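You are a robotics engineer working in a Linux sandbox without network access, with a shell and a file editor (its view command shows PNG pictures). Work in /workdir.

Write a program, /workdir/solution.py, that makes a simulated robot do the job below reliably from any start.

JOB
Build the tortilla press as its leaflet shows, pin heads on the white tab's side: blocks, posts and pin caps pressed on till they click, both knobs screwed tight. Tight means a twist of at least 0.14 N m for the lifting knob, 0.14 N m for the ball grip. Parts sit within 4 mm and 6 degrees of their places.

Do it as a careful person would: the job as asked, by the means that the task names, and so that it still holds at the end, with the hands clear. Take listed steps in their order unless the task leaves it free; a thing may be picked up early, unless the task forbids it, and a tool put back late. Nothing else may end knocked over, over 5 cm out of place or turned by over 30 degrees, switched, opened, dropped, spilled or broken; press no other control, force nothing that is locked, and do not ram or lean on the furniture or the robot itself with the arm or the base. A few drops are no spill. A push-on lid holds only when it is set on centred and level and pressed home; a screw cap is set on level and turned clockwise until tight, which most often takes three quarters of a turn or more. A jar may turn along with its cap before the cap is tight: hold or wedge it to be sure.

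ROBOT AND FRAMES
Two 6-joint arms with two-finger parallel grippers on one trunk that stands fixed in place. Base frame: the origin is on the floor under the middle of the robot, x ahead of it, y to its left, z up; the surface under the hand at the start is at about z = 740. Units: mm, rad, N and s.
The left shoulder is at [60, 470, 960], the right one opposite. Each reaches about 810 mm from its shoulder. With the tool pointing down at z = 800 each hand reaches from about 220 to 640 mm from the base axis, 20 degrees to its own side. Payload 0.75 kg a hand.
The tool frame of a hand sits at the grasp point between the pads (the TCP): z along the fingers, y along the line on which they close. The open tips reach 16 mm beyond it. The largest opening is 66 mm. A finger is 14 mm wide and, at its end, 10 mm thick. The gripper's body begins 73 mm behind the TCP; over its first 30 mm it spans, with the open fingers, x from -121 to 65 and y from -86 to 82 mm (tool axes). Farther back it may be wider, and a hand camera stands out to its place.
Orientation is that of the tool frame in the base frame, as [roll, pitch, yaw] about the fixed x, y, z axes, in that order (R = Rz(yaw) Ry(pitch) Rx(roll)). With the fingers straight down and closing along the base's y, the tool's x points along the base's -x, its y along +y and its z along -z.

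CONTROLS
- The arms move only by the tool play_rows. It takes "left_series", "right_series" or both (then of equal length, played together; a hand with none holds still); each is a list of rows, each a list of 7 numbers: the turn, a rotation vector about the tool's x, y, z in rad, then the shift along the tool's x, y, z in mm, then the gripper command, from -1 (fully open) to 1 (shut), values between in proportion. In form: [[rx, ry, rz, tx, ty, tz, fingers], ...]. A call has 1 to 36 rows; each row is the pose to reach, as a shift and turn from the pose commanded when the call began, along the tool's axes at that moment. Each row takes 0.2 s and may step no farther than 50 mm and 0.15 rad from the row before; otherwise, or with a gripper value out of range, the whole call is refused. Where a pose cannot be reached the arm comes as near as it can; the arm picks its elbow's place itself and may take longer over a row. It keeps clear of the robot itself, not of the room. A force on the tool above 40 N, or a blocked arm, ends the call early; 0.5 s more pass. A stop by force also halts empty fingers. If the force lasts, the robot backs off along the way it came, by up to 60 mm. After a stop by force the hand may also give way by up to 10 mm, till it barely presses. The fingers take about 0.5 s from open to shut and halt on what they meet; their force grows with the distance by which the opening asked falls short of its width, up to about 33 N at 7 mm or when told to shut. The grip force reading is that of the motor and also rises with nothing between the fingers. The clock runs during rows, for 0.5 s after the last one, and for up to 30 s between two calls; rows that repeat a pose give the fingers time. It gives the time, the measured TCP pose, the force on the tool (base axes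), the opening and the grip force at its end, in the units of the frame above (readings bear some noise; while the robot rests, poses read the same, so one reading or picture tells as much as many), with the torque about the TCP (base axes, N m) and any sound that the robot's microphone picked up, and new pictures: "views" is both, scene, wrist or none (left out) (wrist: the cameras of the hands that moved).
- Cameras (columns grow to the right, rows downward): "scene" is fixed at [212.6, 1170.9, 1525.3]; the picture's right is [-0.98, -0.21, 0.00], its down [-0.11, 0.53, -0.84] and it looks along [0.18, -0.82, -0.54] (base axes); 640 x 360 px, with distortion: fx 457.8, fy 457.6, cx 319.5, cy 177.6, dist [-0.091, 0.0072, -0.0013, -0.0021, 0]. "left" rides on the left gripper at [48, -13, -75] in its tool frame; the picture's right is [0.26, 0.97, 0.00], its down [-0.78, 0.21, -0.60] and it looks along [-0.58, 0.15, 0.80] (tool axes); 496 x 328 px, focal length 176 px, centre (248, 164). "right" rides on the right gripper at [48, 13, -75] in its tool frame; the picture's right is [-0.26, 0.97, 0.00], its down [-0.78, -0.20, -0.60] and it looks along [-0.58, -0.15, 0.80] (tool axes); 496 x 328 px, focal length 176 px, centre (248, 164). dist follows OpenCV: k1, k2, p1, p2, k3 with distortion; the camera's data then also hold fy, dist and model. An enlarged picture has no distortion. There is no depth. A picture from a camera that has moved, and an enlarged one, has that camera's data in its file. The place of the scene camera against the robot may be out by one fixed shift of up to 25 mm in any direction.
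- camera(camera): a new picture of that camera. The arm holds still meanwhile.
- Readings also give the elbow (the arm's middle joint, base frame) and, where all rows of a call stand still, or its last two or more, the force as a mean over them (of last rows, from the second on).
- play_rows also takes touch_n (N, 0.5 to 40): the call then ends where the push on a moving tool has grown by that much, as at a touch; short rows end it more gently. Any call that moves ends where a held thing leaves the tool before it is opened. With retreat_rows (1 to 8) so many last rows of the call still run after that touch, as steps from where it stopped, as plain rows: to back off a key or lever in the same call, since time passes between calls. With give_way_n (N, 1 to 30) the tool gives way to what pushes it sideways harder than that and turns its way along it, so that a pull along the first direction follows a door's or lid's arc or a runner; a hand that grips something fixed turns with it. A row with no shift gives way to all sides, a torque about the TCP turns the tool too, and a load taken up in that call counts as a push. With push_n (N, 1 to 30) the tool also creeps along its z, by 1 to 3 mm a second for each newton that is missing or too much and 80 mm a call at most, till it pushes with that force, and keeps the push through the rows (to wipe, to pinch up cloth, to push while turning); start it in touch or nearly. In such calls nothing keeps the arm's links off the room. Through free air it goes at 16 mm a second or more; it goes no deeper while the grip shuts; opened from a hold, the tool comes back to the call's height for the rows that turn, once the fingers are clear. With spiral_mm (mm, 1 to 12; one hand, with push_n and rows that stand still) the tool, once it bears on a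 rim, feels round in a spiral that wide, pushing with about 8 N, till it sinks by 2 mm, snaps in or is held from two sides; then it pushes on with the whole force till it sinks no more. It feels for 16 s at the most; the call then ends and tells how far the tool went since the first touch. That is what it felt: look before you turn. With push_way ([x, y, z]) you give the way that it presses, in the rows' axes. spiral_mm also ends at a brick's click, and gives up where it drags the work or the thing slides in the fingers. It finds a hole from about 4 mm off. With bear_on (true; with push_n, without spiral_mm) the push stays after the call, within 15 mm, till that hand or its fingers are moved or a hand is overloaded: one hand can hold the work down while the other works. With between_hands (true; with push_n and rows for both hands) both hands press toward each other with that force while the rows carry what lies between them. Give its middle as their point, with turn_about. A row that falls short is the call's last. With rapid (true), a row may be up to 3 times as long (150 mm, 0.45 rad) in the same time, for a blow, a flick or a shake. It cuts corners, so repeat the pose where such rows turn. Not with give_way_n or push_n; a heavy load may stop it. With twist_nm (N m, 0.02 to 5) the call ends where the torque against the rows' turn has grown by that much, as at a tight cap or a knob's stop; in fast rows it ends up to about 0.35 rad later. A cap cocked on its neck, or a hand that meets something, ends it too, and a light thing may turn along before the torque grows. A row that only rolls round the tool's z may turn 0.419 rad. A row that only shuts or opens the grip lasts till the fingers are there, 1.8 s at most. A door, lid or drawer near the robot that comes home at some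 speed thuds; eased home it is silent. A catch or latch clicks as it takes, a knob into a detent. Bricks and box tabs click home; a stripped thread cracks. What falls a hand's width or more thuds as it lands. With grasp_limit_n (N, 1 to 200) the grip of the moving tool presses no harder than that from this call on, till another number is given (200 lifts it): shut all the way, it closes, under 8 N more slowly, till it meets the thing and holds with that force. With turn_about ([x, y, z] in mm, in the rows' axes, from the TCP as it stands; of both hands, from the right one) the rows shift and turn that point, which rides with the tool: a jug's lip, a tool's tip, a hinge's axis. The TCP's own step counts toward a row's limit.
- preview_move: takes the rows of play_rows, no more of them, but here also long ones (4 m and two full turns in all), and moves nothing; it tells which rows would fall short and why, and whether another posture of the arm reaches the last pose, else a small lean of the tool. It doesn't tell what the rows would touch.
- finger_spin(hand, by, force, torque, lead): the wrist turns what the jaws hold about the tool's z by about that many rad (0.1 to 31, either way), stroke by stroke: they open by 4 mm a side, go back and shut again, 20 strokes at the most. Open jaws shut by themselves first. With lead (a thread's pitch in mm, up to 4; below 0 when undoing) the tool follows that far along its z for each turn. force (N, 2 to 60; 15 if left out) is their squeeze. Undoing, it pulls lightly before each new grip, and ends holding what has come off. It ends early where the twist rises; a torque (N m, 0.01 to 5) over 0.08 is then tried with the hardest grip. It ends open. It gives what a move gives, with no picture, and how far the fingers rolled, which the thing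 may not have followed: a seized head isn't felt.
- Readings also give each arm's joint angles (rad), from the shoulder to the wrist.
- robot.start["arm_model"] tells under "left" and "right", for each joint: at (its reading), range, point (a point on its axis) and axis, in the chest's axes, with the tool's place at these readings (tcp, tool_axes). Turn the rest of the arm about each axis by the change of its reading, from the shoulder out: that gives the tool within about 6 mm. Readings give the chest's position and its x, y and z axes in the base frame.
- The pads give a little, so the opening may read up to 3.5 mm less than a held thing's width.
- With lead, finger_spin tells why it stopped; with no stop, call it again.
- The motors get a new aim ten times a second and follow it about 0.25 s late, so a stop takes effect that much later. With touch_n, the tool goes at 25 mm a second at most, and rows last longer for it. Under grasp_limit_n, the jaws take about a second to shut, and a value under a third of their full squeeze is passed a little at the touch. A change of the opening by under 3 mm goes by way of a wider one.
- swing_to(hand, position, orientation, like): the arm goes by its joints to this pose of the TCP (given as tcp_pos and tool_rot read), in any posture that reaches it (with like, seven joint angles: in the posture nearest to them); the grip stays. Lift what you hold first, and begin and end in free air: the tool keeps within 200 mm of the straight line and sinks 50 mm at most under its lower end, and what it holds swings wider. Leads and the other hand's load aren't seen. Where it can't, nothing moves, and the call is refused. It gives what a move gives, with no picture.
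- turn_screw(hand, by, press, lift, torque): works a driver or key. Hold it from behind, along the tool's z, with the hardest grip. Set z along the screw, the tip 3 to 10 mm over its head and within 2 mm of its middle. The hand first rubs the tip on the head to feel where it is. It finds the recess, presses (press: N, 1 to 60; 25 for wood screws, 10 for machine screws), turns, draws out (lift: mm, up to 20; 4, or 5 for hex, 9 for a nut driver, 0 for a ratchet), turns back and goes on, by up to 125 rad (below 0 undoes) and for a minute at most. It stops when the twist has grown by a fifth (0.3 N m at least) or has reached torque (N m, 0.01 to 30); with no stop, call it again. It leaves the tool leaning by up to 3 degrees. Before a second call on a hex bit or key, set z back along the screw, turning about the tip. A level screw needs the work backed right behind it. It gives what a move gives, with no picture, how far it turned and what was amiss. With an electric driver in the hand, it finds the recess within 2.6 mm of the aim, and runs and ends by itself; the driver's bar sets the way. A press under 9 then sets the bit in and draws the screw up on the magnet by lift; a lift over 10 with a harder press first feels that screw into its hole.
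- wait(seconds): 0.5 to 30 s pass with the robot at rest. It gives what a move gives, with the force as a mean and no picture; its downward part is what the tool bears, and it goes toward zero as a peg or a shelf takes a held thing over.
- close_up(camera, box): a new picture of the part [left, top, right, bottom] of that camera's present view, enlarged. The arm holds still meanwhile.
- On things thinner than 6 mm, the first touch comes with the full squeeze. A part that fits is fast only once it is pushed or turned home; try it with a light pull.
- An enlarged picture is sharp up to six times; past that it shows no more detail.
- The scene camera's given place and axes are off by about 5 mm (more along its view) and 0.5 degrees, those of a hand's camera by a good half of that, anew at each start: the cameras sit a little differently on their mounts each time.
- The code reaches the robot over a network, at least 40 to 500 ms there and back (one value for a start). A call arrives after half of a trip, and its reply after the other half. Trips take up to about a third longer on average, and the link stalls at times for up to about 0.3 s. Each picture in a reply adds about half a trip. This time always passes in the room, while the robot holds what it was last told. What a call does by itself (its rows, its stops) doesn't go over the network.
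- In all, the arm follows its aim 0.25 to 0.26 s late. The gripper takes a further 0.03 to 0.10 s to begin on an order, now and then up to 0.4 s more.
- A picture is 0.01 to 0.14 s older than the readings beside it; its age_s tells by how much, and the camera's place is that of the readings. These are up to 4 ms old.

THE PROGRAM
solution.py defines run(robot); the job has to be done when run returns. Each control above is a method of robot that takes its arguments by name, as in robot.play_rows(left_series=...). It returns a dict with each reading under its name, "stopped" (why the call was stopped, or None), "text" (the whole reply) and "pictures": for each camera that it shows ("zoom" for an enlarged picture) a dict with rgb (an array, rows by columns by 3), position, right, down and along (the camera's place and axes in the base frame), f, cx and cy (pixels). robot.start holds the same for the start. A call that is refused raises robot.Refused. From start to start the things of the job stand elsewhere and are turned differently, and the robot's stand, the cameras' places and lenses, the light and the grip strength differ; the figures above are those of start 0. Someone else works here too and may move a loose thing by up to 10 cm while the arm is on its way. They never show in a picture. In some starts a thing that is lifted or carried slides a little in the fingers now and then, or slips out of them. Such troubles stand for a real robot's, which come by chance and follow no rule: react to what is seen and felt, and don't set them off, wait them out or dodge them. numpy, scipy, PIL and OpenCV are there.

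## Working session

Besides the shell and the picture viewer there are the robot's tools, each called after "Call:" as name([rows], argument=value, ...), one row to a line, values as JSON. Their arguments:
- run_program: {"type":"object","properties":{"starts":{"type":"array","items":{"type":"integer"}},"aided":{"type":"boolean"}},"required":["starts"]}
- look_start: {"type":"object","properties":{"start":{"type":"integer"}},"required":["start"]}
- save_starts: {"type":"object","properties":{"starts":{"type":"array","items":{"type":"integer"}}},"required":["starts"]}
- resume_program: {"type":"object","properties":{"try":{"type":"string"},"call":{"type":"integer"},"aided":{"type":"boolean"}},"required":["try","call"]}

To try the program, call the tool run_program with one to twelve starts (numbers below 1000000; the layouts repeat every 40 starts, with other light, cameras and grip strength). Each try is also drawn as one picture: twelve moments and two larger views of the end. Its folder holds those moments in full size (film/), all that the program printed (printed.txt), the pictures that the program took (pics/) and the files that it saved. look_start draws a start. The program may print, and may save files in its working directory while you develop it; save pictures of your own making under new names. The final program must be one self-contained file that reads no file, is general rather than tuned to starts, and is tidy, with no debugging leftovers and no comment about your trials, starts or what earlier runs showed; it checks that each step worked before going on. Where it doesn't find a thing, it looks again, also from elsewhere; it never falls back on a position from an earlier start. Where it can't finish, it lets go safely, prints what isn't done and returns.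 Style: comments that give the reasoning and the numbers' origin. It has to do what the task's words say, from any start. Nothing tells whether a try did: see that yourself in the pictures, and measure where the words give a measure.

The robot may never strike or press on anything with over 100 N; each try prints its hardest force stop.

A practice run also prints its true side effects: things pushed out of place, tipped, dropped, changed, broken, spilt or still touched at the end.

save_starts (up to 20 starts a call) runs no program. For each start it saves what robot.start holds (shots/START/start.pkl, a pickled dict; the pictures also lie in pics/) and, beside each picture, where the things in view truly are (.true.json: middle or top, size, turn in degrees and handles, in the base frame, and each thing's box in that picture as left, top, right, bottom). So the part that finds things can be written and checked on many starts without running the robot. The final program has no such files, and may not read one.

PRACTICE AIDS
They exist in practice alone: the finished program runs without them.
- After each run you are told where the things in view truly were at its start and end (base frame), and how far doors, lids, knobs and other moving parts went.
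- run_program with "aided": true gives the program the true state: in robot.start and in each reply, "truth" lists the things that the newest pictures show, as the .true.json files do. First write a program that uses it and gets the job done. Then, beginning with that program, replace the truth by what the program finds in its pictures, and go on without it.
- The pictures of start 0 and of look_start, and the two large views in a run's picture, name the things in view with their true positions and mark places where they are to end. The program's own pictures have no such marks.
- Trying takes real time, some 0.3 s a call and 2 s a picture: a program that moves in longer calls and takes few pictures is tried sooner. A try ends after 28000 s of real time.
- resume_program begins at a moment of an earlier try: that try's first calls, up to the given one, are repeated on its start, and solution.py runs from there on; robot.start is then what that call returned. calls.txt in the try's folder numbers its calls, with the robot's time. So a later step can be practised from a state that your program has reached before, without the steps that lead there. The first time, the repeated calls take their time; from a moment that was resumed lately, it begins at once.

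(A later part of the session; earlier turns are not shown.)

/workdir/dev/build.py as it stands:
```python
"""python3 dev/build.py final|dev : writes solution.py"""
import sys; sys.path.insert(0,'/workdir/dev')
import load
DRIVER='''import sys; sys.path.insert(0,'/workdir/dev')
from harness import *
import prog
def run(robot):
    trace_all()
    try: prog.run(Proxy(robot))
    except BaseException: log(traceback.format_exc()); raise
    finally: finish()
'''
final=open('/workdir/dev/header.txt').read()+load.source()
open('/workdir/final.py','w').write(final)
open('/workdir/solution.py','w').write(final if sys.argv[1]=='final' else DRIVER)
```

```bash
cd /workdir; ls; wc -l src/*.py; cat /tmp/m1.txt /tmp/m2.txt | tail -40; ps aux | grep mock | head
```

```text
dev
final.py
keep_011_1
keep_011_2
keep_012_2
layouts.py
mont.py
pics
runs
shots
solution.py
src
start0
tr.sh
v
   213 src/a_geom.py
   176 src/b_parts.py
   284 src/c_vision.py
   109 src/d_belief.py
   372 src/e_arm.py
   216 src/f_world.py
   486 src/g_plan.py
   439 src/h_skills.py
   262 src/i_find.py
   511 src/k_job.py
  3068 total
1:305,-98 26 45 cpu 2
corner [ 305. -300.] base [500.  74.]
screw the lifting knob tight: no hand can take the knob to its place
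screw the lifting knob tight: no hand can take the knob to its place
screw the lifting knob tight: no hand can take the knob to its place
screw the lifting knob tight: no hand can take the knob to its place
screw the lifting knob tight: no hand can take the knob to its place
screw the lifting knob tight: no hand can take the knob to its place
screw the lifting knob tight: no hand can take the knob to its place
screw the lifting knob tight: no hand can take the knob to its place
Not done: screw the lifting knob tight; lay the lever between the posts; push the short pin in; press cap 1 on; press cap 2 on; screw the ball grip tight; make sure of the blocks and posts; set plate and lever straight
4:305,-300 182 417 cpu 20
corner [ 200. -308.] base [360.  17.]
The tortilla press is built.
2:200,-308 506 1108 cpu 68
corner [ 305. -308.] base [443.  46.]
lay the lever between the posts: no hand can take the lever to its place
lay the lever between the posts: no hand can take the lever to its place
lay the lever between the posts: no hand can take the lever to its place
lay the lever between the posts: no hand can take the lever to its place
lay the lever between the posts: no hand can take the lever to its place
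lay the lever between the posts: no hand can take the lever to its place
lay the lever between the posts: no hand can take the lever to its place
lay the lever between the posts: no hand can take the lever to its place
Not done: lay the lever between the posts; push the short pin in; press cap 1 on; press cap 2 on; screw the ball grip tight; make sure of the blocks and posts; set plate and lever straight
5:305,-308 260 555 cpu 20
corner [ 200. -100.] base [395. 274.]
The tortilla press is built.
4:200,-100 487 1069 cpu 62
corner [ 305. -140.] base [493. 218.]
press post 2 on: no hand can take the post to its place
press post 2 on: no hand can take the post to its place
press post 2 on: no hand can take the post to its place
press post 2 on: no hand can take the post to its place
press post 2 on: no hand can take the post to its place
press post 2 on: no hand can take the post to its place
press post 2 on: no hand can take the post to its place
press post 2 on: no hand can take the post to its place
Not done: press post 2 on; lay the disc in; lay the plate on; push the long pin in; screw the lifting knob tight; lay the lever between the posts; push the short pin in; press cap 1 on; press cap 2 on; screw the ball grip tight; make sure of the blocks and posts; set plate and lever straight
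7:305,-140 54 97 cpu 3
agent     9291  0.0  0.0   4320  2660 ?        S    00:19   0:00 grep mock
```

```bash
cd /workdir; cp -r src /tmp/src_036; python3 dev/build.py dev; head -30 solution.py; wc -l solution.py
```

```text
import sys; sys.path.insert(0,'/workdir/dev')
from harness import *
import prog
def run(robot):
    trace_all()
    try: prog.run(Proxy(robot))
    except BaseException: log(traceback.format_exc()); raise
    finally: finish()
8 solution.py
```

Call:
run_program(starts=[20,21,22,23,24,25,26,27,28,29])

```text
start 20: the program ran to its end; ended at 1686 s after 1004 calls; force stops 0; side effects: none; picture: runs/036_start20/film.png
truly, at the start (base frame, mm): press base middle [373.0, 111.0, 756.0], turned -81.0 degrees; pressing disc middle [531.0, 389.0, 751.0], turned 171.0 degrees; top plate middle [369.0, 340.0, 759.0], turned -90.0 degrees; press lever middle [546.0, 167.0, 756.0], turned -79.0 degrees; long pin middle [544.0, -64.0, 758.0], turned 89.0 degrees; short pin middle [532.0, -98.0, 758.0], turned 89.0 degrees; hinge block middle [327.0, -135.0, 753.0], turned 40.0 degrees; hinge block middle [417.0, -201.0, 753.0], turned -65.0 degrees; lever post middle [619.0, 50.0, 773.0], turned 18.0 degrees; lever post middle [499.0, -226.0, 773.0], turned -115.0 degrees; pin cap middle [539.0, -131.0, 757.0], turned 89.0 degrees; pin cap middle [538.0, -165.0, 757.0], turned 89.0 degrees; lifting knob middle [352.0, -79.0, 750.0], turned 160.0 degrees; ball grip middle [534.0, 6.0, 759.0], turned -24.0 degrees; pin rest middle [539.0, -114.0, 748.0], turned -91.0 degrees
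truly, at the end (base frame, mm): press base middle [429.0, 128.0, 756.0], turned -41.0 degrees; pressing disc middle [420.0, 115.0, 770.0], turned -42.0 degrees; top plate middle [419.0, 138.0, 783.0], turned -41.0 degrees; press lever middle [422.0, 133.0, 818.0], turned -41.0 degrees; long pin middle [360.0, 187.0, 772.0], turned 139.0 degrees; short pin middle [498.0, 65.0, 811.0], turned 139.0 degrees; hinge block middle [380.0, 211.0, 775.0], turned -40.0 degrees; hinge block middle [340.0, 166.0, 775.0], turned -41.0 degrees; lever post middle [511.0, 81.0, 795.0], turned 139.0 degrees; lever post middle [486.0, 53.0, 795.0], turned -41.0 degrees; pin cap middle [391.0, 223.0, 772.0], turned 139.0 degrees; lifting knob middle [427.0, 62.0, 792.0], turned 88.0 degrees; ball grip middle [349.0, 198.0, 842.0], turned -161.0 degrees; sieve disc middle [350.0, 585.0, 751.0], turned 90.0 degrees; mill paddle middle [485.0, 580.0, 786.0], turned 120.0 degrees; thumb nut middle [505.0, 670.0, 749.0], turned 90.0 degrees
press block 2 on: the block is not where it was
The tortilla press is built.
calls 1004 clock 1686.2 real 2309 cpu 115

start 21: the program ran to its end; ended at 1497 s after 923 calls; force stops 0; side effects: none; picture: runs/036_start21/film.png
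truly, at the start (base frame, mm): press base middle [386.0, 165.0, 756.0], turned -95.0 degrees; pressing disc middle [518.0, 415.0, 751.0], turned -85.0 degrees; top plate middle [321.0, 404.0, 759.0], turned -96.0 degrees; press lever middle [515.0, 143.0, 756.0], turned -90.0 degrees; long pin middle [479.0, -10.0, 758.0], turned 90.0 degrees; short pin middle [468.0, -44.0, 758.0], turned 90.0 degrees; hinge block middle [371.0, -134.0, 753.0], turned -77.0 degrees; hinge block middle [285.0, -126.0, 753.0], turned 92.0 degrees; lever post middle [358.0, -16.0, 773.0], turned 168.0 degrees; lever post middle [576.0, 53.0, 773.0], turned 119.0 degrees; pin cap middle [475.0, -77.0, 757.0], turned 90.0 degrees; pin cap middle [475.0, -111.0, 757.0], turned 90.0 degrees; lifting knob middle [335.0, -67.0, 750.0], turned -145.0 degrees; ball grip middle [283.0, -46.0, 759.0], turned -115.0 degrees; pin rest middle [475.0, -60.0, 748.0], turned -90.0 degrees; tortilla press leaflet middle [714.0, 87.0, 873.0], turned -92.0 degrees
truly, at the end (base frame, mm): press base middle [444.0, 143.0, 756.0], turned -36.0 degrees; pressing disc middle [436.0, 130.0, 770.0], turned -35.0 degrees; top plate middle [431.0, 151.0, 783.0], turned -35.0 degrees; press lever middle [435.0, 148.0, 818.0], turned -36.0 degrees; long pin middle [369.0, 195.0, 772.0], turned 145.0 degrees; short pin middle [518.0, 88.0, 811.0], turned 144.0 degrees; hinge block middle [387.0, 221.0, 775.0], turned 145.0 degrees; hinge block middle [352.0, 172.0, 775.0], turned 145.0 degrees; lever post middle [530.0, 105.0, 795.0], turned -36.0 degrees; lever post middle [508.0, 74.0, 795.0], turned 145.0 degrees; pin cap middle [539.0, 117.0, 811.0], turned 144.0 degrees; pin cap middle [396.0, 234.0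, 772.0], turned 145.0 degrees; lifting knob middle [447.0, 76.0, 792.0], turned 85.0 degrees; ball grip middle [356.0, 205.0, 842.0], turned -123.0 degrees; mill paddle middle [435.0, 630.0, 786.0], turned 120.0 degrees; sieve disc middle [300.0, 635.0, 751.0], turned 90.0 degrees
lay the disc in: the disc is not in its recess
The tortilla press is built.
calls 923 clock 1496.6 real 2090 cpu 115

start 22: the program ran to its end; ended at 1413 s after 939 calls; force stops 0; side effects: none; picture: runs/036_start22/film.png
truly, at the start (base frame, mm): press base middle [383.0, 124.0, 756.0], turned -94.0 degrees; pressing disc middle [570.0, 377.0, 751.0], turned -179.0 degrees; top plate middle [363.0, 360.0, 759.0], turned -98.0 degrees; press lever middle [506.0, 112.0, 756.0], turned -87.0 degrees; long pin middle [547.0, -46.0, 758.0], turned 91.0 degrees; short pin middle [536.0, -80.0, 758.0], turned 91.0 degrees; hinge block middle [292.0, -65.0, 753.0], turned -71.0 degrees; hinge block middle [318.0, -140.0, 753.0], turned -6.0 degrees; lever post middle [450.0, -109.0, 773.0], turned 70.0 degrees; lever post middle [395.0, -31.0, 773.0], turned -158.0 degrees; pin cap middle [544.0, -113.0, 757.0], turned 91.0 degrees; pin cap middle [544.0, -147.0, 757.0], turned 91.0 degrees; lifting knob middle [321.0, -198.0, 750.0], turned 80.0 degrees; ball grip middle [404.0, -188.0, 759.0], turned -5.0 degrees; pin rest middle [544.0, -96.0, 748.0], turned -89.0 degrees
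truly, at the end (base frame, mm): press base middle [398.0, 102.0, 756.0], turned -52.0 degrees; pressing disc middle [385.0, 91.0, 770.0], turned -53.0 degrees; top plate middle [389.0, 113.0, 783.0], turned -52.0 degrees; press lever middle [392.0, 111.0, 818.0], turned -52.0 degrees; long pin middle [341.0, 174.0, 772.0], turned 128.0 degrees; short pin middle [453.0, 28.0, 811.0], turned 126.0 degrees; hinge block middle [365.0, 193.0, 775.0], turned 130.0 degrees; hinge block middle [318.0, 157.0, 775.0], turned -52.0 degrees; lever post middle [439.0, 17.0, 795.0], turned 127.0 degrees; lever post middle [469.0, 41.0, 795.0], turned -52.0 degrees; pin cap middle [482.0, 50.0, 811.0], turned 126.0 degrees; pin cap middle [379.0, 203.0, 772.0], turned 128.0 degrees; lifting knob middle [383.0, 37.0, 792.0], turned -13.0 degrees; ball grip middle [332.0, 188.0, 842.0], turned -67.0 degrees; sieve disc middle [350.0, 585.0, 751.0], turned 90.0 degrees; mill paddle middle [485.0, 580.0, 786.0], turned 120.0 degrees
press cap 1 on: the press has slipped from between the hands
The tortilla press is built.
calls 939 clock 1413.3 real 1949 cpu 107

start 23: the program ran to its end; ended at 1831 s after 906 calls; force stops 0; side effects: none; picture: runs/036_start23/film.png
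truly, at the start (base frame, mm): press base middle [353.0, 121.0, 756.0], turned -88.0 degrees; pressing disc middle [547.0, 323.0, 751.0], turned -91.0 degrees; top plate middle [372.0, 383.0, 759.0], turned -85.0 degrees; press lever middle [550.0, 118.0, 756.0], turned -90.0 degrees; long pin middle [504.0, -36.0, 758.0], turned 95.0 degrees; short pin middle [496.0, -71.0, 758.0], turned 95.0 degrees; hinge block middle [478.0, 28.0, 753.0], turned -81.0 degrees; hinge block middle [416.0, -111.0, 753.0], turned -83.0 degrees; lever post middle [603.0, -35.0, 773.0], turned 168.0 degrees; lever post middle [518.0, -199.0, 773.0], turned 109.0 degrees; pin cap middle [506.0, -104.0, 757.0], turned 95.0 degrees; pin cap middle [509.0, -138.0, 757.0], turned 95.0 degrees; lifting knob middle [306.0, -197.0, 750.0], turned -57.0 degrees; ball grip middle [337.0, -72.0, 759.0], turned 152.0 degrees; pin rest middle [504.0, -87.0, 748.0], turned -85.0 degrees; tortilla press leaflet middle [767.0, 128.0, 873.0], turned -92.0 degrees
truly, at the end (base frame, mm): press base middle [401.0, 99.0, 756.0], turned -58.0 degrees; pressing disc middle [388.0, 90.0, 770.0], turned -58.0 degrees; top plate middle [394.0, 112.0, 783.0], turned -58.0 degrees; press lever middle [395.0, 108.0, 818.0], turned -58.0 degrees; long pin middle [351.0, 175.0, 772.0], turned 122.0 degrees; short pin middle [449.0, 21.0, 811.0], turned 122.0 degrees; hinge block middle [377.0, 193.0, 775.0], turned 122.0 degrees; hinge block middle [326.0, 160.0, 775.0], turned 122.0 degrees; lever post middle [466.0, 31.0, 795.0], turned 122.0 degrees; lever post middle [434.0, 11.0, 795.0], turned 122.0 degrees; pin cap middle [480.0, 40.0, 811.0], turned 122.0 degrees; pin cap middle [391.0, 201.0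, 772.0], turned 122.0 degrees; lifting knob middle [380.0, 37.0, 792.0], turned 171.0 degrees; ball grip middle [344.0, 191.0, 842.0], turned -1.0 degrees; sieve disc middle [350.0, 585.0, 751.0], turned 90.0 degrees; mill paddle middle [485.0, 580.0, 786.0], turned 120.0 degrees
The tortilla press is built.
calls 906 clock 1830.5 real 2384 cpu 106

start 24: the program ran to its end; ended at 1609 s after 1012 calls; force stops 0; side effects: none; picture: runs/036_start24/film.png
truly, at the start (base frame, mm): press base middle [395.0, 51.0, 756.0], turned -93.0 degrees; pressing disc middle [570.0, 272.0, 751.0], turned 171.0 degrees; top plate middle [391.0, 329.0, 759.0], turned -99.0 degrees; press lever middle [560.0, 32.0, 756.0], turned -63.0 degrees; long pin middle [529.0, -110.0, 758.0], turned 90.0 degrees; short pin middle [518.0, -144.0, 758.0], turned 90.0 degrees; hinge block middle [298.0, -161.0, 753.0], turned -18.0 degrees; hinge block middle [306.0, -227.0, 753.0], turned -99.0 degrees; lever post middle [399.0, -132.0, 773.0], turned -112.0 degrees; lever post middle [540.0, -262.0, 773.0], turned 21.0 degrees; pin cap middle [525.0, -177.0, 757.0], turned 90.0 degrees; pin cap middle [525.0, -211.0, 757.0], turned 90.0 degrees; lifting knob middle [636.0, -175.0, 750.0], turned 95.0 degrees; ball grip middle [412.0, -200.0, 759.0], turned -41.0 degrees; pin rest middle [525.0, -160.0, 748.0], turned -90.0 degrees
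truly, at the end (base frame, mm): press base middle [395.0, 52.0, 756.0], turned -93.0 degrees; pressing disc middle [379.0, 52.0, 770.0], turned -94.0 degrees; top plate middle [396.0, 68.0, 783.0], turned -93.0 degrees; press lever middle [396.0, 62.0, 818.0], turned -93.0 degrees; long pin middle [397.0, 144.0, 772.0], turned 87.0 degrees; short pin middle [388.0, -40.0, 811.0], turned 88.0 degrees; hinge block middle [429.0, 142.0, 775.0], turned 87.0 degrees; hinge block middle [369.0, 145.0, 775.0], turned -93.0 degrees; lever post middle [409.0, -41.0, 795.0], turned 87.0 degrees; lever post middle [371.0, -39.0, 795.0], turned 87.0 degrees; pin cap middle [425.0, -41.0, 811.0], turned 88.0 degrees; pin cap middle [445.0, 142.0, 772.0], turned 87.0 degrees; lifting knob middle [341.0, 14.0, 792.0], turned 11.0 degrees; ball grip middle [401.0, 160.0, 842.0], turned -41.0 degrees; sieve disc middle [350.0, 535.0, 751.0], turned 90.0 degrees; mill paddle middle [485.0, 530.0, 786.0], turned 120.0 degrees
lay the disc in: the disc is not in its recess
press cap 2 on: the arm was stopped: stopped in row 1 (left hand): the arm was blocked (arm near the other arm); the commanded pose is now the measured one
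The tortilla press is built.
calls 1012 clock 1608.8 real 2190 cpu 102

start 25: the program ran to its end; ended at 1584 s after 1079 calls; force stops 0; side effects: none; picture: runs/036_start25/film.png
truly, at the start (base frame, mm): press base middle [440.0, 203.0, 756.0], turned 96.0 degrees; pressing disc middle [565.0, 481.0, 751.0], turned -87.0 degrees; top plate middle [374.0, 458.0, 759.0], turned 91.0 degrees; press lever middle [550.0, 218.0, 756.0], turned -90.0 degrees; long pin middle [537.0, 39.0, 758.0], turned 85.0 degrees; short pin middle [523.0, 6.0, 758.0], turned 85.0 degrees; hinge block middle [339.0, 57.0, 753.0], turned -177.0 degrees; hinge block middle [534.0, -116.0, 753.0], turned -14.0 degrees; lever post middle [408.0, -91.0, 773.0], turned -134.0 degrees; lever post middle [598.0, 138.0, 773.0], turned 40.0 degrees; pin cap middle [527.0, -28.0, 757.0], turned 85.0 degrees; pin cap middle [525.0, -62.0, 757.0], turned 85.0 degrees; lifting knob middle [347.0, -107.0, 750.0], turned -1.0 degrees; ball grip middle [331.0, -20.0, 759.0], turned -28.0 degrees; pin rest middle [529.0, -11.0, 748.0], turned -95.0 degrees
truly, at the end (base frame, mm): press base middle [395.0, 141.0, 756.0], turned 131.0 degrees; pressing disc middle [408.0, 153.0, 770.0], turned 131.0 degrees; top plate middle [404.0, 130.0, 783.0], turned 131.0 degrees; press lever middle [401.0, 133.0, 818.0], turned 131.0 degrees; long pin middle [456.0, 73.0, 772.0], turned -49.0 degrees; short pin middle [335.0, 212.0, 811.0], turned -49.0 degrees; hinge block middle [433.0, 52.0, 775.0], turned -49.0 degrees; hinge block middle [478.0, 92.0, 775.0], turned -48.0 degrees; lever post middle [349.0, 223.0, 795.0], turned 131.0 degrees; lever post middle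 [320.0, 198.0, 795.0], turned -49.0 degrees; pin cap middle [420.0, 42.0, 772.0], turned -49.0 degrees; pin cap middle [308.0, 188.0, 811.0], turned -49.0 degrees; lifting knob middle [407.0, 207.0, 792.0], turned -143.0 degrees; ball grip middle [465.0, 59.0, 842.0], turned -116.0 degrees; sieve disc middle [350.0, 685.0, 751.0], turned 90.0 degrees; mill paddle middle [485.0, 680.0, 786.0], turned 120.0 degrees
press cap 1 on: the base is not where it was
press cap 1 on: the base is not where it was
The tortilla press is built.
calls 1079 clock 1584.2 real 2172 cpu 128

start 26: the program ran to its end; ended at 862 s after 680 calls; force stops 0; side effects: none; picture: runs/036_start26/film.png
truly, at the start (base frame, mm): press base middle [354.0, 165.0, 756.0], turned -91.0 degrees; pressing disc middle [497.0, 426.0, 751.0], turned -174.0 degrees; top plate middle [313.0, 384.0, 759.0], turned -91.0 degrees; press lever middle [463.0, 159.0, 756.0], turned -87.0 degrees; long pin middle [536.0, -23.0, 758.0], turned 86.0 degrees; short pin middle [522.0, -56.0, 758.0], turned 86.0 degrees; hinge block middle [347.0, -103.0, 753.0], turned 45.0 degrees; hinge block middle [388.0, -27.0, 753.0], turned 79.0 degrees; lever post middle [541.0, 229.0, 773.0], turned 23.0 degrees; lever post middle [552.0, 40.0, 773.0], turned -60.0 degrees; pin cap middle [527.0, -89.0, 757.0], turned 86.0 degrees; pin cap middle [524.0, -123.0, 757.0], turned 86.0 degrees; lifting knob middle [275.0, -79.0, 750.0], turned -156.0 degrees; ball grip middle [308.0, -9.0, 759.0], turned -168.0 degrees; pin rest middle [528.0, -72.0, 748.0], turned -94.0 degrees; tortilla press leaflet middle [728.0, 181.0, 873.0], turned -88.0 degrees
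truly, at the end (base frame, mm): press base middle [354.0, 165.0, 756.0], turned -91.0 degrees; pressing disc middle [497.0, 426.0, 751.0], turned -174.0 degrees; top plate middle [313.0, 384.0, 759.0], turned -91.0 degrees; press lever middle [463.0, 159.0, 756.0], turned -87.0 degrees; long pin middle [536.0, -23.0, 758.0], turned 86.0 degrees; short pin middle [522.0, -56.0, 758.0], turned 86.0 degrees; hinge block middle [347.0, -103.0, 753.0], turned 45.0 degrees; hinge block middle [388.0, -27.0, 753.0], turned 79.0 degrees; lever post middle [541.0, 229.0, 773.0], turned 23.0 degrees; lever post middle [552.0, 40.0, 773.0], turned -60.0 degrees; pin cap middle [527.0, -89.0, 757.0], turned 86.0 degrees; pin cap middle [524.0, -123.0, 757.0], turned 86.0 degrees; lifting knob middle [275.0, -79.0, 750.0], turned -156.0 degrees; ball grip middle [308.0, -9.0, 759.0], turned -168.0 degrees; mill paddle middle [435.0, 630.0, 786.0], turned 120.0 degrees; sieve disc middle [300.0, 635.0, 751.0], turned 90.0 degrees
find the parts: can't find the plate, ball
find the parts: can't find the plate, ball
find the parts: can't find the plate, ball
find the parts: can't find the plate, ball
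find the parts: can't find the plate, ball
find the parts: can't find the plate, ball
find the parts: can't find the plate, ball
find the parts: can't find the plate, ball
Not done: find the parts; press block 1 on; press block 2 on; press post 1 on; press post 2 on; lay the disc in; lay the plate on; push the long pin in; screw the lifting knob tight; lay the lever between the posts; push the short pin in; press cap 1 on; press cap 2 on; screw the ball grip tight; make sure of the blocks and posts; set plate and lever straight
calls 680 clock 862.0 real 1051 cpu 136

start 27: the program ran to its end; ended at 1839 s after 1021 calls; force stops 0; side effects: none; picture: runs/036_start27/film.png
truly, at the start (base frame, mm): press base middle [422.0, 169.0, 756.0], turned -96.0 degrees; pressing disc middle [549.0, 390.0, 751.0], turned -90.0 degrees; top plate middle [376.0, 398.0, 759.0], turned -86.0 degrees; press lever middle [580.0, 177.0, 756.0], turned -105.0 degrees; long pin middle [527.0, 0.0, 758.0], turned 102.0 degrees; short pin middle [524.0, -36.0, 758.0], turned 102.0 degrees; hinge block middle [377.0, -9.0, 753.0], turned -71.0 degrees; hinge block middle [376.0, -69.0, 753.0], turned 152.0 degrees; lever post middle [314.0, -42.0, 773.0], turned -77.0 degrees; lever post middle [403.0, -136.0, 773.0], turned -143.0 degrees; pin cap middle [538.0, -67.0, 757.0], turned 102.0 degrees; pin cap middle [545.0, -100.0, 757.0], turned 102.0 degrees; lifting knob middle [460.0, -168.0, 750.0], turned 170.0 degrees; ball grip middle [297.0, 18.0, 759.0], turned -87.0 degrees; pin rest middle [534.0, -50.0, 748.0], turned -78.0 degrees; tortilla press leaflet middle [758.0, 171.0, 873.0], turned -94.0 degrees
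truly, at the end (base frame, mm): press base middle [417.0, 147.0, 756.0], turned -37.0 degrees; pressing disc middle [408.0, 133.0, 770.0], turned -37.0 degrees; top plate middle [405.0, 156.0, 783.0], turned -37.0 degrees; press lever middle [408.0, 153.0, 818.0], turned -36.0 degrees; long pin middle [343.0, 201.0, 772.0], turned 144.0 degrees; short pin middle [490.0, 91.0, 811.0], turned 144.0 degrees; hinge block middle [362.0, 226.0, 775.0], turned 144.0 degrees; hinge block middle [326.0, 178.0, 775.0], turned -37.0 degrees; lever post middle [503.0, 107.0, 795.0], turned -36.0 degrees; lever post middle [480.0, 77.0, 795.0], turned 144.0 degrees; pin cap middle [512.0, 121.0, 811.0], turned 144.0 degrees; pin cap middle [371.0, 239.0, 772.0], turned 144.0 degrees; lifting knob middle [418.0, 81.0, 792.0], turned 162.0 degrees; ball grip middle [329.0, 210.0, 842.0], turned 171.0 degrees; sieve disc middle [350.0, 635.0, 751.0], turned 90.0 degrees; mill paddle middle [485.0, 630.0, 786.0], turned 120.0 degrees
press post 2 on: the post has slid in the fingers
The tortilla press is built.
calls 1021 clock 1838.5 real 2487 cpu 128

start 28: the program ran to its end; ended at 1445 s after 891 calls; force stops 0; side effects: none; picture: runs/036_start28/film.png
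truly, at the start (base frame, mm): press base middle [378.0, 273.0, 756.0], turned -88.0 degrees; pressing disc middle [549.0, 490.0, 751.0], turned -90.0 degrees; top plate middle [373.0, 545.0, 759.0], turned -88.0 degrees; press lever middle [591.0, 287.0, 756.0], turned 90.0 degrees; long pin middle [529.0, 90.0, 758.0], turned 90.0 degrees; short pin middle [518.0, 56.0, 758.0], turned 90.0 degrees; hinge block middle [415.0, 95.0, 753.0], turned 92.0 degrees; hinge block middle [587.0, 139.0, 753.0], turned 8.0 degrees; lever post middle [358.0, 97.0, 773.0], turned 96.0 degrees; lever post middle [534.0, 289.0, 773.0], turned 75.0 degrees; pin cap middle [525.0, 23.0, 757.0], turned 90.0 degrees; pin cap middle [525.0, -11.0, 757.0], turned 90.0 degrees; lifting knob middle [382.0, 31.0, 750.0], turned 109.0 degrees; ball grip middle [368.0, -58.0, 759.0], turned 166.0 degrees; tortilla press leaflet middle [752.0, 268.0, 873.0], turned -89.0 degrees
truly, at the end (base frame, mm): press base middle [380.0, 57.0, 756.0], turned -82.0 degrees; pressing disc middle [365.0, 57.0, 770.0], turned -82.0 degrees; top plate middle [377.0, 74.0, 783.0], turned -82.0 degrees; press lever middle [378.0, 69.0, 818.0], turned -82.0 degrees; long pin middle [367.0, 149.0, 772.0], turned 98.0 degrees; short pin middle [391.0, -33.0, 811.0], turned 98.0 degrees; hinge block middle [398.0, 153.0, 775.0], turned -82.0 degrees; hinge block middle [338.0, 144.0, 775.0], turned -82.0 degrees; lever post middle [374.0, -36.0, 795.0], turned 98.0 degrees; lever post middle [412.0, -31.0, 795.0], turned -83.0 degrees; pin cap middle [427.0, -29.0, 811.0], turned 98.0 degrees; pin cap middle [414.0, 156.0, 772.0], turned 98.0 degrees; lifting knob middle [333.0, 11.0, 792.0], turned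 -133.0 degrees; ball grip middle [365.0, 166.0, 842.0], turned -146.0 degrees; sieve disc middle [350.0, 735.0, 751.0], turned 90.0 degrees; mill paddle middle [485.0, 730.0, 786.0], turned 120.0 degrees
screw the lifting knob tight: the knob is not where it was
press cap 2 on: the base is not where it was
press cap 2 on: the rest is not where it was
The tortilla press is built.
calls 891 clock 1445.0 real 2028 cpu 119

start 29: the program ran to its end; ended at 1580 s after 955 calls; force stops 0; side effects: none; picture: runs/036_start29/film.png
truly, at the start (base frame, mm): press base middle [425.0, 221.0, 756.0], turned -82.0 degrees; pressing disc middle [529.0, 442.0, 751.0], turned -89.0 degrees; top plate middle [353.0, 478.0, 759.0], turned -86.0 degrees; press lever middle [585.0, 209.0, 756.0], turned -77.0 degrees; long pin middle [547.0, 34.0, 758.0], turned 106.0 degrees; short pin middle [546.0, -1.0, 758.0], turned 107.0 degrees; hinge block middle [296.0, -68.0, 753.0], turned 95.0 degrees; hinge block middle [415.0, 29.0, 753.0], turned 117.0 degrees; lever post middle [300.0, -13.0, 773.0], turned -177.0 degrees; lever post middle [302.0, 50.0, 773.0], turned 101.0 degrees; pin cap middle [563.0, -31.0, 757.0], turned 106.0 degrees; pin cap middle [572.0, -64.0, 757.0], turned 106.0 degrees; lifting knob middle [355.0, -90.0, 750.0], turned 129.0 degrees; ball grip middle [356.0, 38.0, 759.0], turned 116.0 degrees; pin rest middle [558.0, -15.0, 748.0], turned -74.0 degrees; tortilla press leaflet middle [751.0, 203.0, 873.0], turned -90.0 degrees
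truly, at the end (base frame, mm): press base middle [395.0, 119.0, 756.0], turned -54.0 degrees; pressing disc middle [383.0, 110.0, 770.0], turned -55.0 degrees; top plate middle [387.0, 132.0, 783.0], turned -54.0 degrees; press lever middle [390.0, 128.0, 818.0], turned -54.0 degrees; long pin middle [341.0, 193.0, 772.0], turned 126.0 degrees; short pin middle [448.0, 43.0, 811.0], turned 124.0 degrees; hinge block middle [317.0, 177.0, 775.0], turned -54.0 degrees; hinge block middle [366.0, 212.0, 775.0], turned -52.0 degrees; lever post middle [433.0, 33.0, 795.0], turned -54.0 degrees; lever post middle [464.0, 56.0, 795.0], turned 126.0 degrees; pin cap middle [478.0, 64.0, 811.0], turned 124.0 degrees; pin cap middle [379.0, 221.0, 772.0], turned 126.0 degrees; lifting knob middle [379.0, 56.0, 792.0], turned -76.0 degrees; ball grip middle [333.0, 207.0, 842.0], turned 165.0 degrees; sieve disc middle [350.0, 685.0, 751.0], turned 90.0 degrees; mill paddle middle [485.0, 680.0, 786.0], turned 120.0 degrees
The tortilla press is built.
calls 955 clock 1580.1 real 2192 cpu 142
```

```bash
cd /workdir; for s in 20 21 22 23 24 25 26 27 28 29; do echo == $s; grep 'TROUBLE\|heard: pop\|, pop\|SLIDE' runs/036_start$s/trace.txt | cut -c1-220; done
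```

```text
== 20
  91   98.8 #### TROUBLE Trouble('the block is not where it was') spot:67 < come_down:81 < straddle:93 < grasp:98 < pick:113 < fetch:166 < bring:206 < upright:215
 614  999.0  SLIDE to [434.5 127.3] -41.2 via [404.5 117.3] [('left', array([-127.,  -58.,   22.]), array([ 0.,  0., -1.]), np.float64(0.0)), ('right', array([125., -63.,  23.]), array([ 0.  ,  0.47, -0.88]), np.float64(
 710 1169.7    > play_rows {} heard: snap, pop
== 21
 232  294.0 #### TROUBLE Trouble('the disc is not in its recess') disc:249
 636  998.5  SLIDE to [446. 140.] -35.9 via [446. 160.] [('left', array([-127.,  -58.,   22.]), array([ 0.,  0., -1.]), np.float64(0.0)), ('right', array([128., -52.,  23.]), array([ 0.  ,  0.67, -0.74]), np.float64(1.4)
== 22
 515  728.1  SLIDE to [401.9 106.7] -43.9 via [391.9 116.7] [('left', array([-127.,   58.,   22.]), array([ 0.,  0., -1.]), np.float64(0.0)), ('right', array([128., -60.,  23.]), array([-0.12,  0.21, -0.97]), np.float64(
 528  778.3    > play_rows {} heard: pop
 531  785.9 #### TROUBLE Trouble('the press has slipped from between the hands') slide:385 < slide_press:430 < cap:444
 765 1146.6    > play_rows {'grasp_limit_n': 8.0} heard: pop, pop
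== 23
 526  997.9  SLIDE to [401.  100.3] -57.6 via [376.  110.3] [('left', array([-127.,  -58.,   22.]), array([ 0.,  0., -1.]), np.float64(0.0)), ('right', array([128., -59.,  23.]), array([-0.21,  0.12, -0.97]), np.float64(
 630 1244.1   > play_rows {} heard: pop
== 24
 223  304.5 #### TROUBLE Trouble('the disc is not in its recess') disc:249
 712 1116.2 #### TROUBLE Trouble('the arm was stopped: stopped in row 1 (left hand): the arm was blocked (arm near the other arm); the commanded pose is now the measured one') play:372 < pinch:481 < cap:458
== 25
 509  737.6    > play_rows {} heard: pop
 548  797.7    > play_rows {} heard: pop
 784 1116.5  SLIDE to [391.  153.2] 136.5 via [386.  193.2] [('left', array([129., -49.,  23.]), array([-0.23,  0.41, -0.88]), np.float64(0.2)), ('right', array([-129.,   62.,   23.]), array([ 0.23, -0.41, -0.88]), np.fl
== 26
 133  141.6 #### TROUBLE Trouble("can't find the plate, ball") search:202 < survey:149 < survey:66
 211  243.8 #### TROUBLE Trouble("can't find the plate, ball") search:202 < survey:149 < survey:66
 289  346.3 #### TROUBLE Trouble("can't find the plate, ball") search:202 < survey:149 < survey:66
 367  448.4 #### TROUBLE Trouble("can't find the plate, ball") search:202 < survey:149 < survey:66
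 445  550.5 #### TROUBLE Trouble("can't find the plate, ball") search:202 < survey:149 < survey:66
 523  652.7 #### TROUBLE Trouble("can't find the plate, ball") search:202 < survey:149 < survey:66
 601  755.1 #### TROUBLE Trouble("can't find the plate, ball") search:202 < survey:149 < survey:66
 679  857.6 #### TROUBLE Trouble("can't find the plate, ball") search:202 < survey:149 < survey:66
== 27
 147  202.6 #### TROUBLE Trouble('the post has slid in the fingers') check_load:150 < pick:116 < fetch:166 < bring:206 < upright:215
 600 1047.2  SLIDE to [427.8 148.9] -36.4 via [427.8 158.9] [('left', array([-127.,  -58.,   22.]), array([ 0.,  0., -1.]), np.float64(0.0)), ('right', array([125., -50.,  23.]), array([ 0.  ,  0.47, -0.88]), np.float64(
 699 1248.0    > play_rows {} heard: snap, pop, pop
 845 1514.0    > play_rows {'grasp_limit_n': 8.0} heard: pop, pop
== 28
 252  335.2 #### TROUBLE Trouble('the knob is not where it was') spot:67 < come_down:81 < straddle:93 < grasp:98 < pick:113 < fetch:166 < bring:206 < knob:380
 570  904.3  SLIDE to [370.7  50. ] -87.8 via [375.7 160. ] [('left', array([-127.,  -58.,   22.]), array([ 0.,  0., -1.]), np.float64(0.1)), ('right', array([129., -58.,  23.]), array([-0.47,  0.  , -0.88]), np.float64(
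 595  958.0 #### TROUBLE Trouble('the base is not where it was') see_work:226 < review:114 < slide_press:431 < cap:444
 612  978.2 #### TROUBLE Trouble('the rest is not where it was') see_work:226 < come_down:80 < straddle:93 < grasp:98 < pick:113 < fetch:166 < cap:448
== 29
 607  982.7  SLIDE to [396.7 121.8] -51.1 via [411.7 171.8] [('left', array([-127.,   58.,   22.]), array([ 0.,  0., -1.]), np.float64(0.0)), ('right', array([130., -47.,  23.]), array([-0.41,  0.23, -0.88]), np.float64(
 624 1020.6    > play_rows {} heard: pop
```

View /workdir/runs/036_start20/film.png

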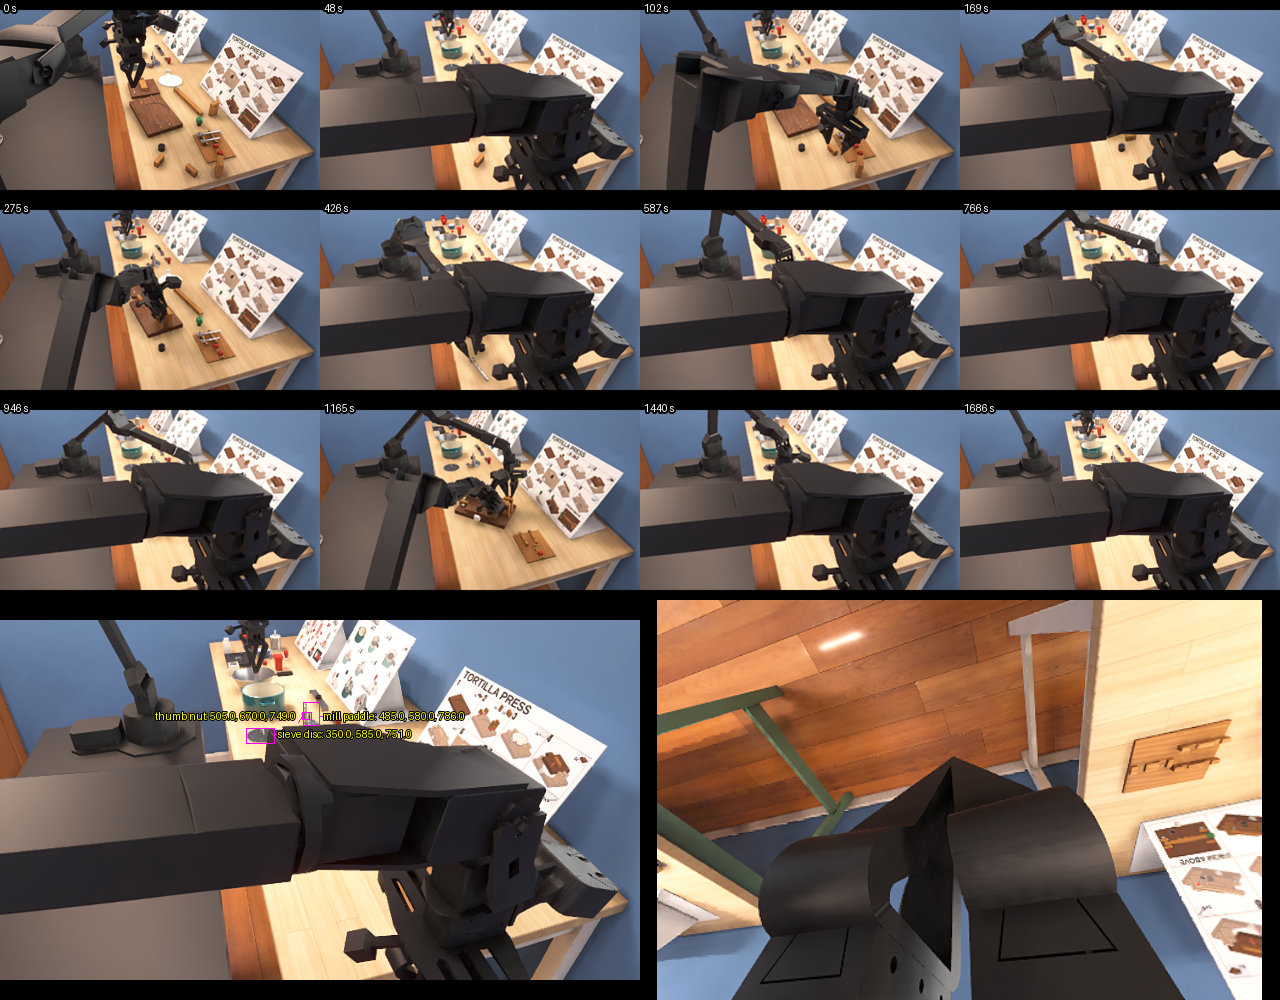

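```bash
cd /workdir; ls runs/036_start20/ runs/036_start20/pics | tail -30; tail -30 runs/036_start20/trace.txt | cut -c1-220
```

```text
897_zoom.json
897_zoom.png
898_zoom.json
898_zoom.png
901_zoom.json
901_zoom.png
902_zoom.json
902_zoom.png
903_zoom.json
903_zoom.png
906_zoom.json
906_zoom.png
907_zoom.json
907_zoom.png
908_zoom.json
908_zoom.png
913_zoom.json
913_zoom.png
914_zoom.json
914_zoom.png
915_zoom.json
915_zoom.png
917_zoom.json
917_zoom.png
997_zoom.json
997_zoom.png
998_zoom.json
998_zoom.png
999_zoom.json
999_zoom.png
 991 1673.4   travel  left [426.3 139.6 971.7]z[ 0.  0. -1.]
 992 1676.1   = left
 993 1676.1  fit base ok sup 0.93 sur 0.3 det 0.90 n 277 d [ 0.2 -0.3  0.2] [ 0. -0. -0.] sd [0.1  0.07 0.23] [0.1 0.1 0. ]
 994 1676.1  fit plate ok sup 0.79 sur 0.5 det 0.72 n 285 d [-0.  -0.1 -0.3] [ 0.1 -0.  -0.1] sd [0.1  0.07 0.25] [0.1 0.2 0.1]
 995 1676.1  fit lever ok sup 0.85 sur 1.1 det 0.00 n 291 d [-0.9 -0.  -0.1] [-0.2  0.   0. ] sd [1.16 0.13 0.83] [0.1 0.2 0.1]
 995 1676.1  = left
 995 1676.1 reviewed plate hole [1.1 0.5] tail [1.1 2. ] lever hole [-1.6 -0.8] tail [-1.6 -0. ] base [432.  124.8] -41.5
 995 1676.1 straighten  plate 2.50
 995 1676.1 review 
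 995 1676.1  overlook  [432.12 124.78 814.88] 240 (left right)
 995 1676.1   travel  left [426.4 139.3 971.7]z[ 0.  0. -1.]
 996 1678.9   = left
 997 1678.9  fit base ok sup 0.93 sur 0.2 det 0.91 n 285 d [-0.1 -0.   0.3] [0. 0. 0.] sd [0.09 0.07 0.23] [0.1 0.1 0. ]
 998 1678.9  fit plate ok sup 0.80 sur 0.6 det 0.72 n 286 d [ 0.1  0.1 -0.5] [0.1 0.  0. ] sd [0.1  0.07 0.25] [0.1 0.1 0.1]
 999 1678.9  fit lever ok sup 0.83 sur 0.9 det 0.00 n 292 d [-0.  -0.1  0.2] [-0.1  0.  -0. ] sd [2.25 0.13 0.84] [0.1 0.2 0.1]
 999 1678.9  = left
 999 1678.9 reviewed plate hole [1.2 0.5] tail [1.2 2. ] lever hole [-1.6 -0.9] tail [-1.6 -0.1] base [432.  124.8] -41.4
 999 1678.9 straighten  lever 2.50
 999 1678.9 review 
 999 1678.9  overlook  [432.15 124.83 814.89] 240 (left right)
 999 1678.9   travel  left [426.4 139.3 971.7]z[ 0.  0. -1.]
1000 1681.8   = left
1001 1681.8  fit base ok sup 0.94 sur 0.3 det 0.91 n 282 d [-0.1 -0.1  0.3] [ 0. -0. -0.] sd [0.09 0.07 0.23] [0.1 0.1 0. ]
1002 1681.8  fit plate ok sup 0.79 sur 0.5 det 0.70 n 284 d [ 0.1  0.2 -0.4] [ 0.1 -0.  -0. ] sd [0.1  0.07 0.25] [0.1 0.1 0.1]
1003 1681.8  fit lever ok sup 0.83 sur 0.9 det 0.00 n 296 d [-0.2  0.  -0.1] [-0.1  0.   0. ] sd [1.17 0.13 0.82] [0.1 0.1 0.1]
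1003 1681.8  = left
1003 1681.8 reviewed plate hole [1.2 0.6] tail [1.2 2.1] lever hole [-1.8 -0.8] tail [-1.8 -0.1] base [432.  124.8] -41.4
1003 1681.8 withdraw  left
1003 1681.8 travel  left [ 330.  440. 1010.]z[ 0.  0. -1.]
1004 1686.2 withdraw  right
```

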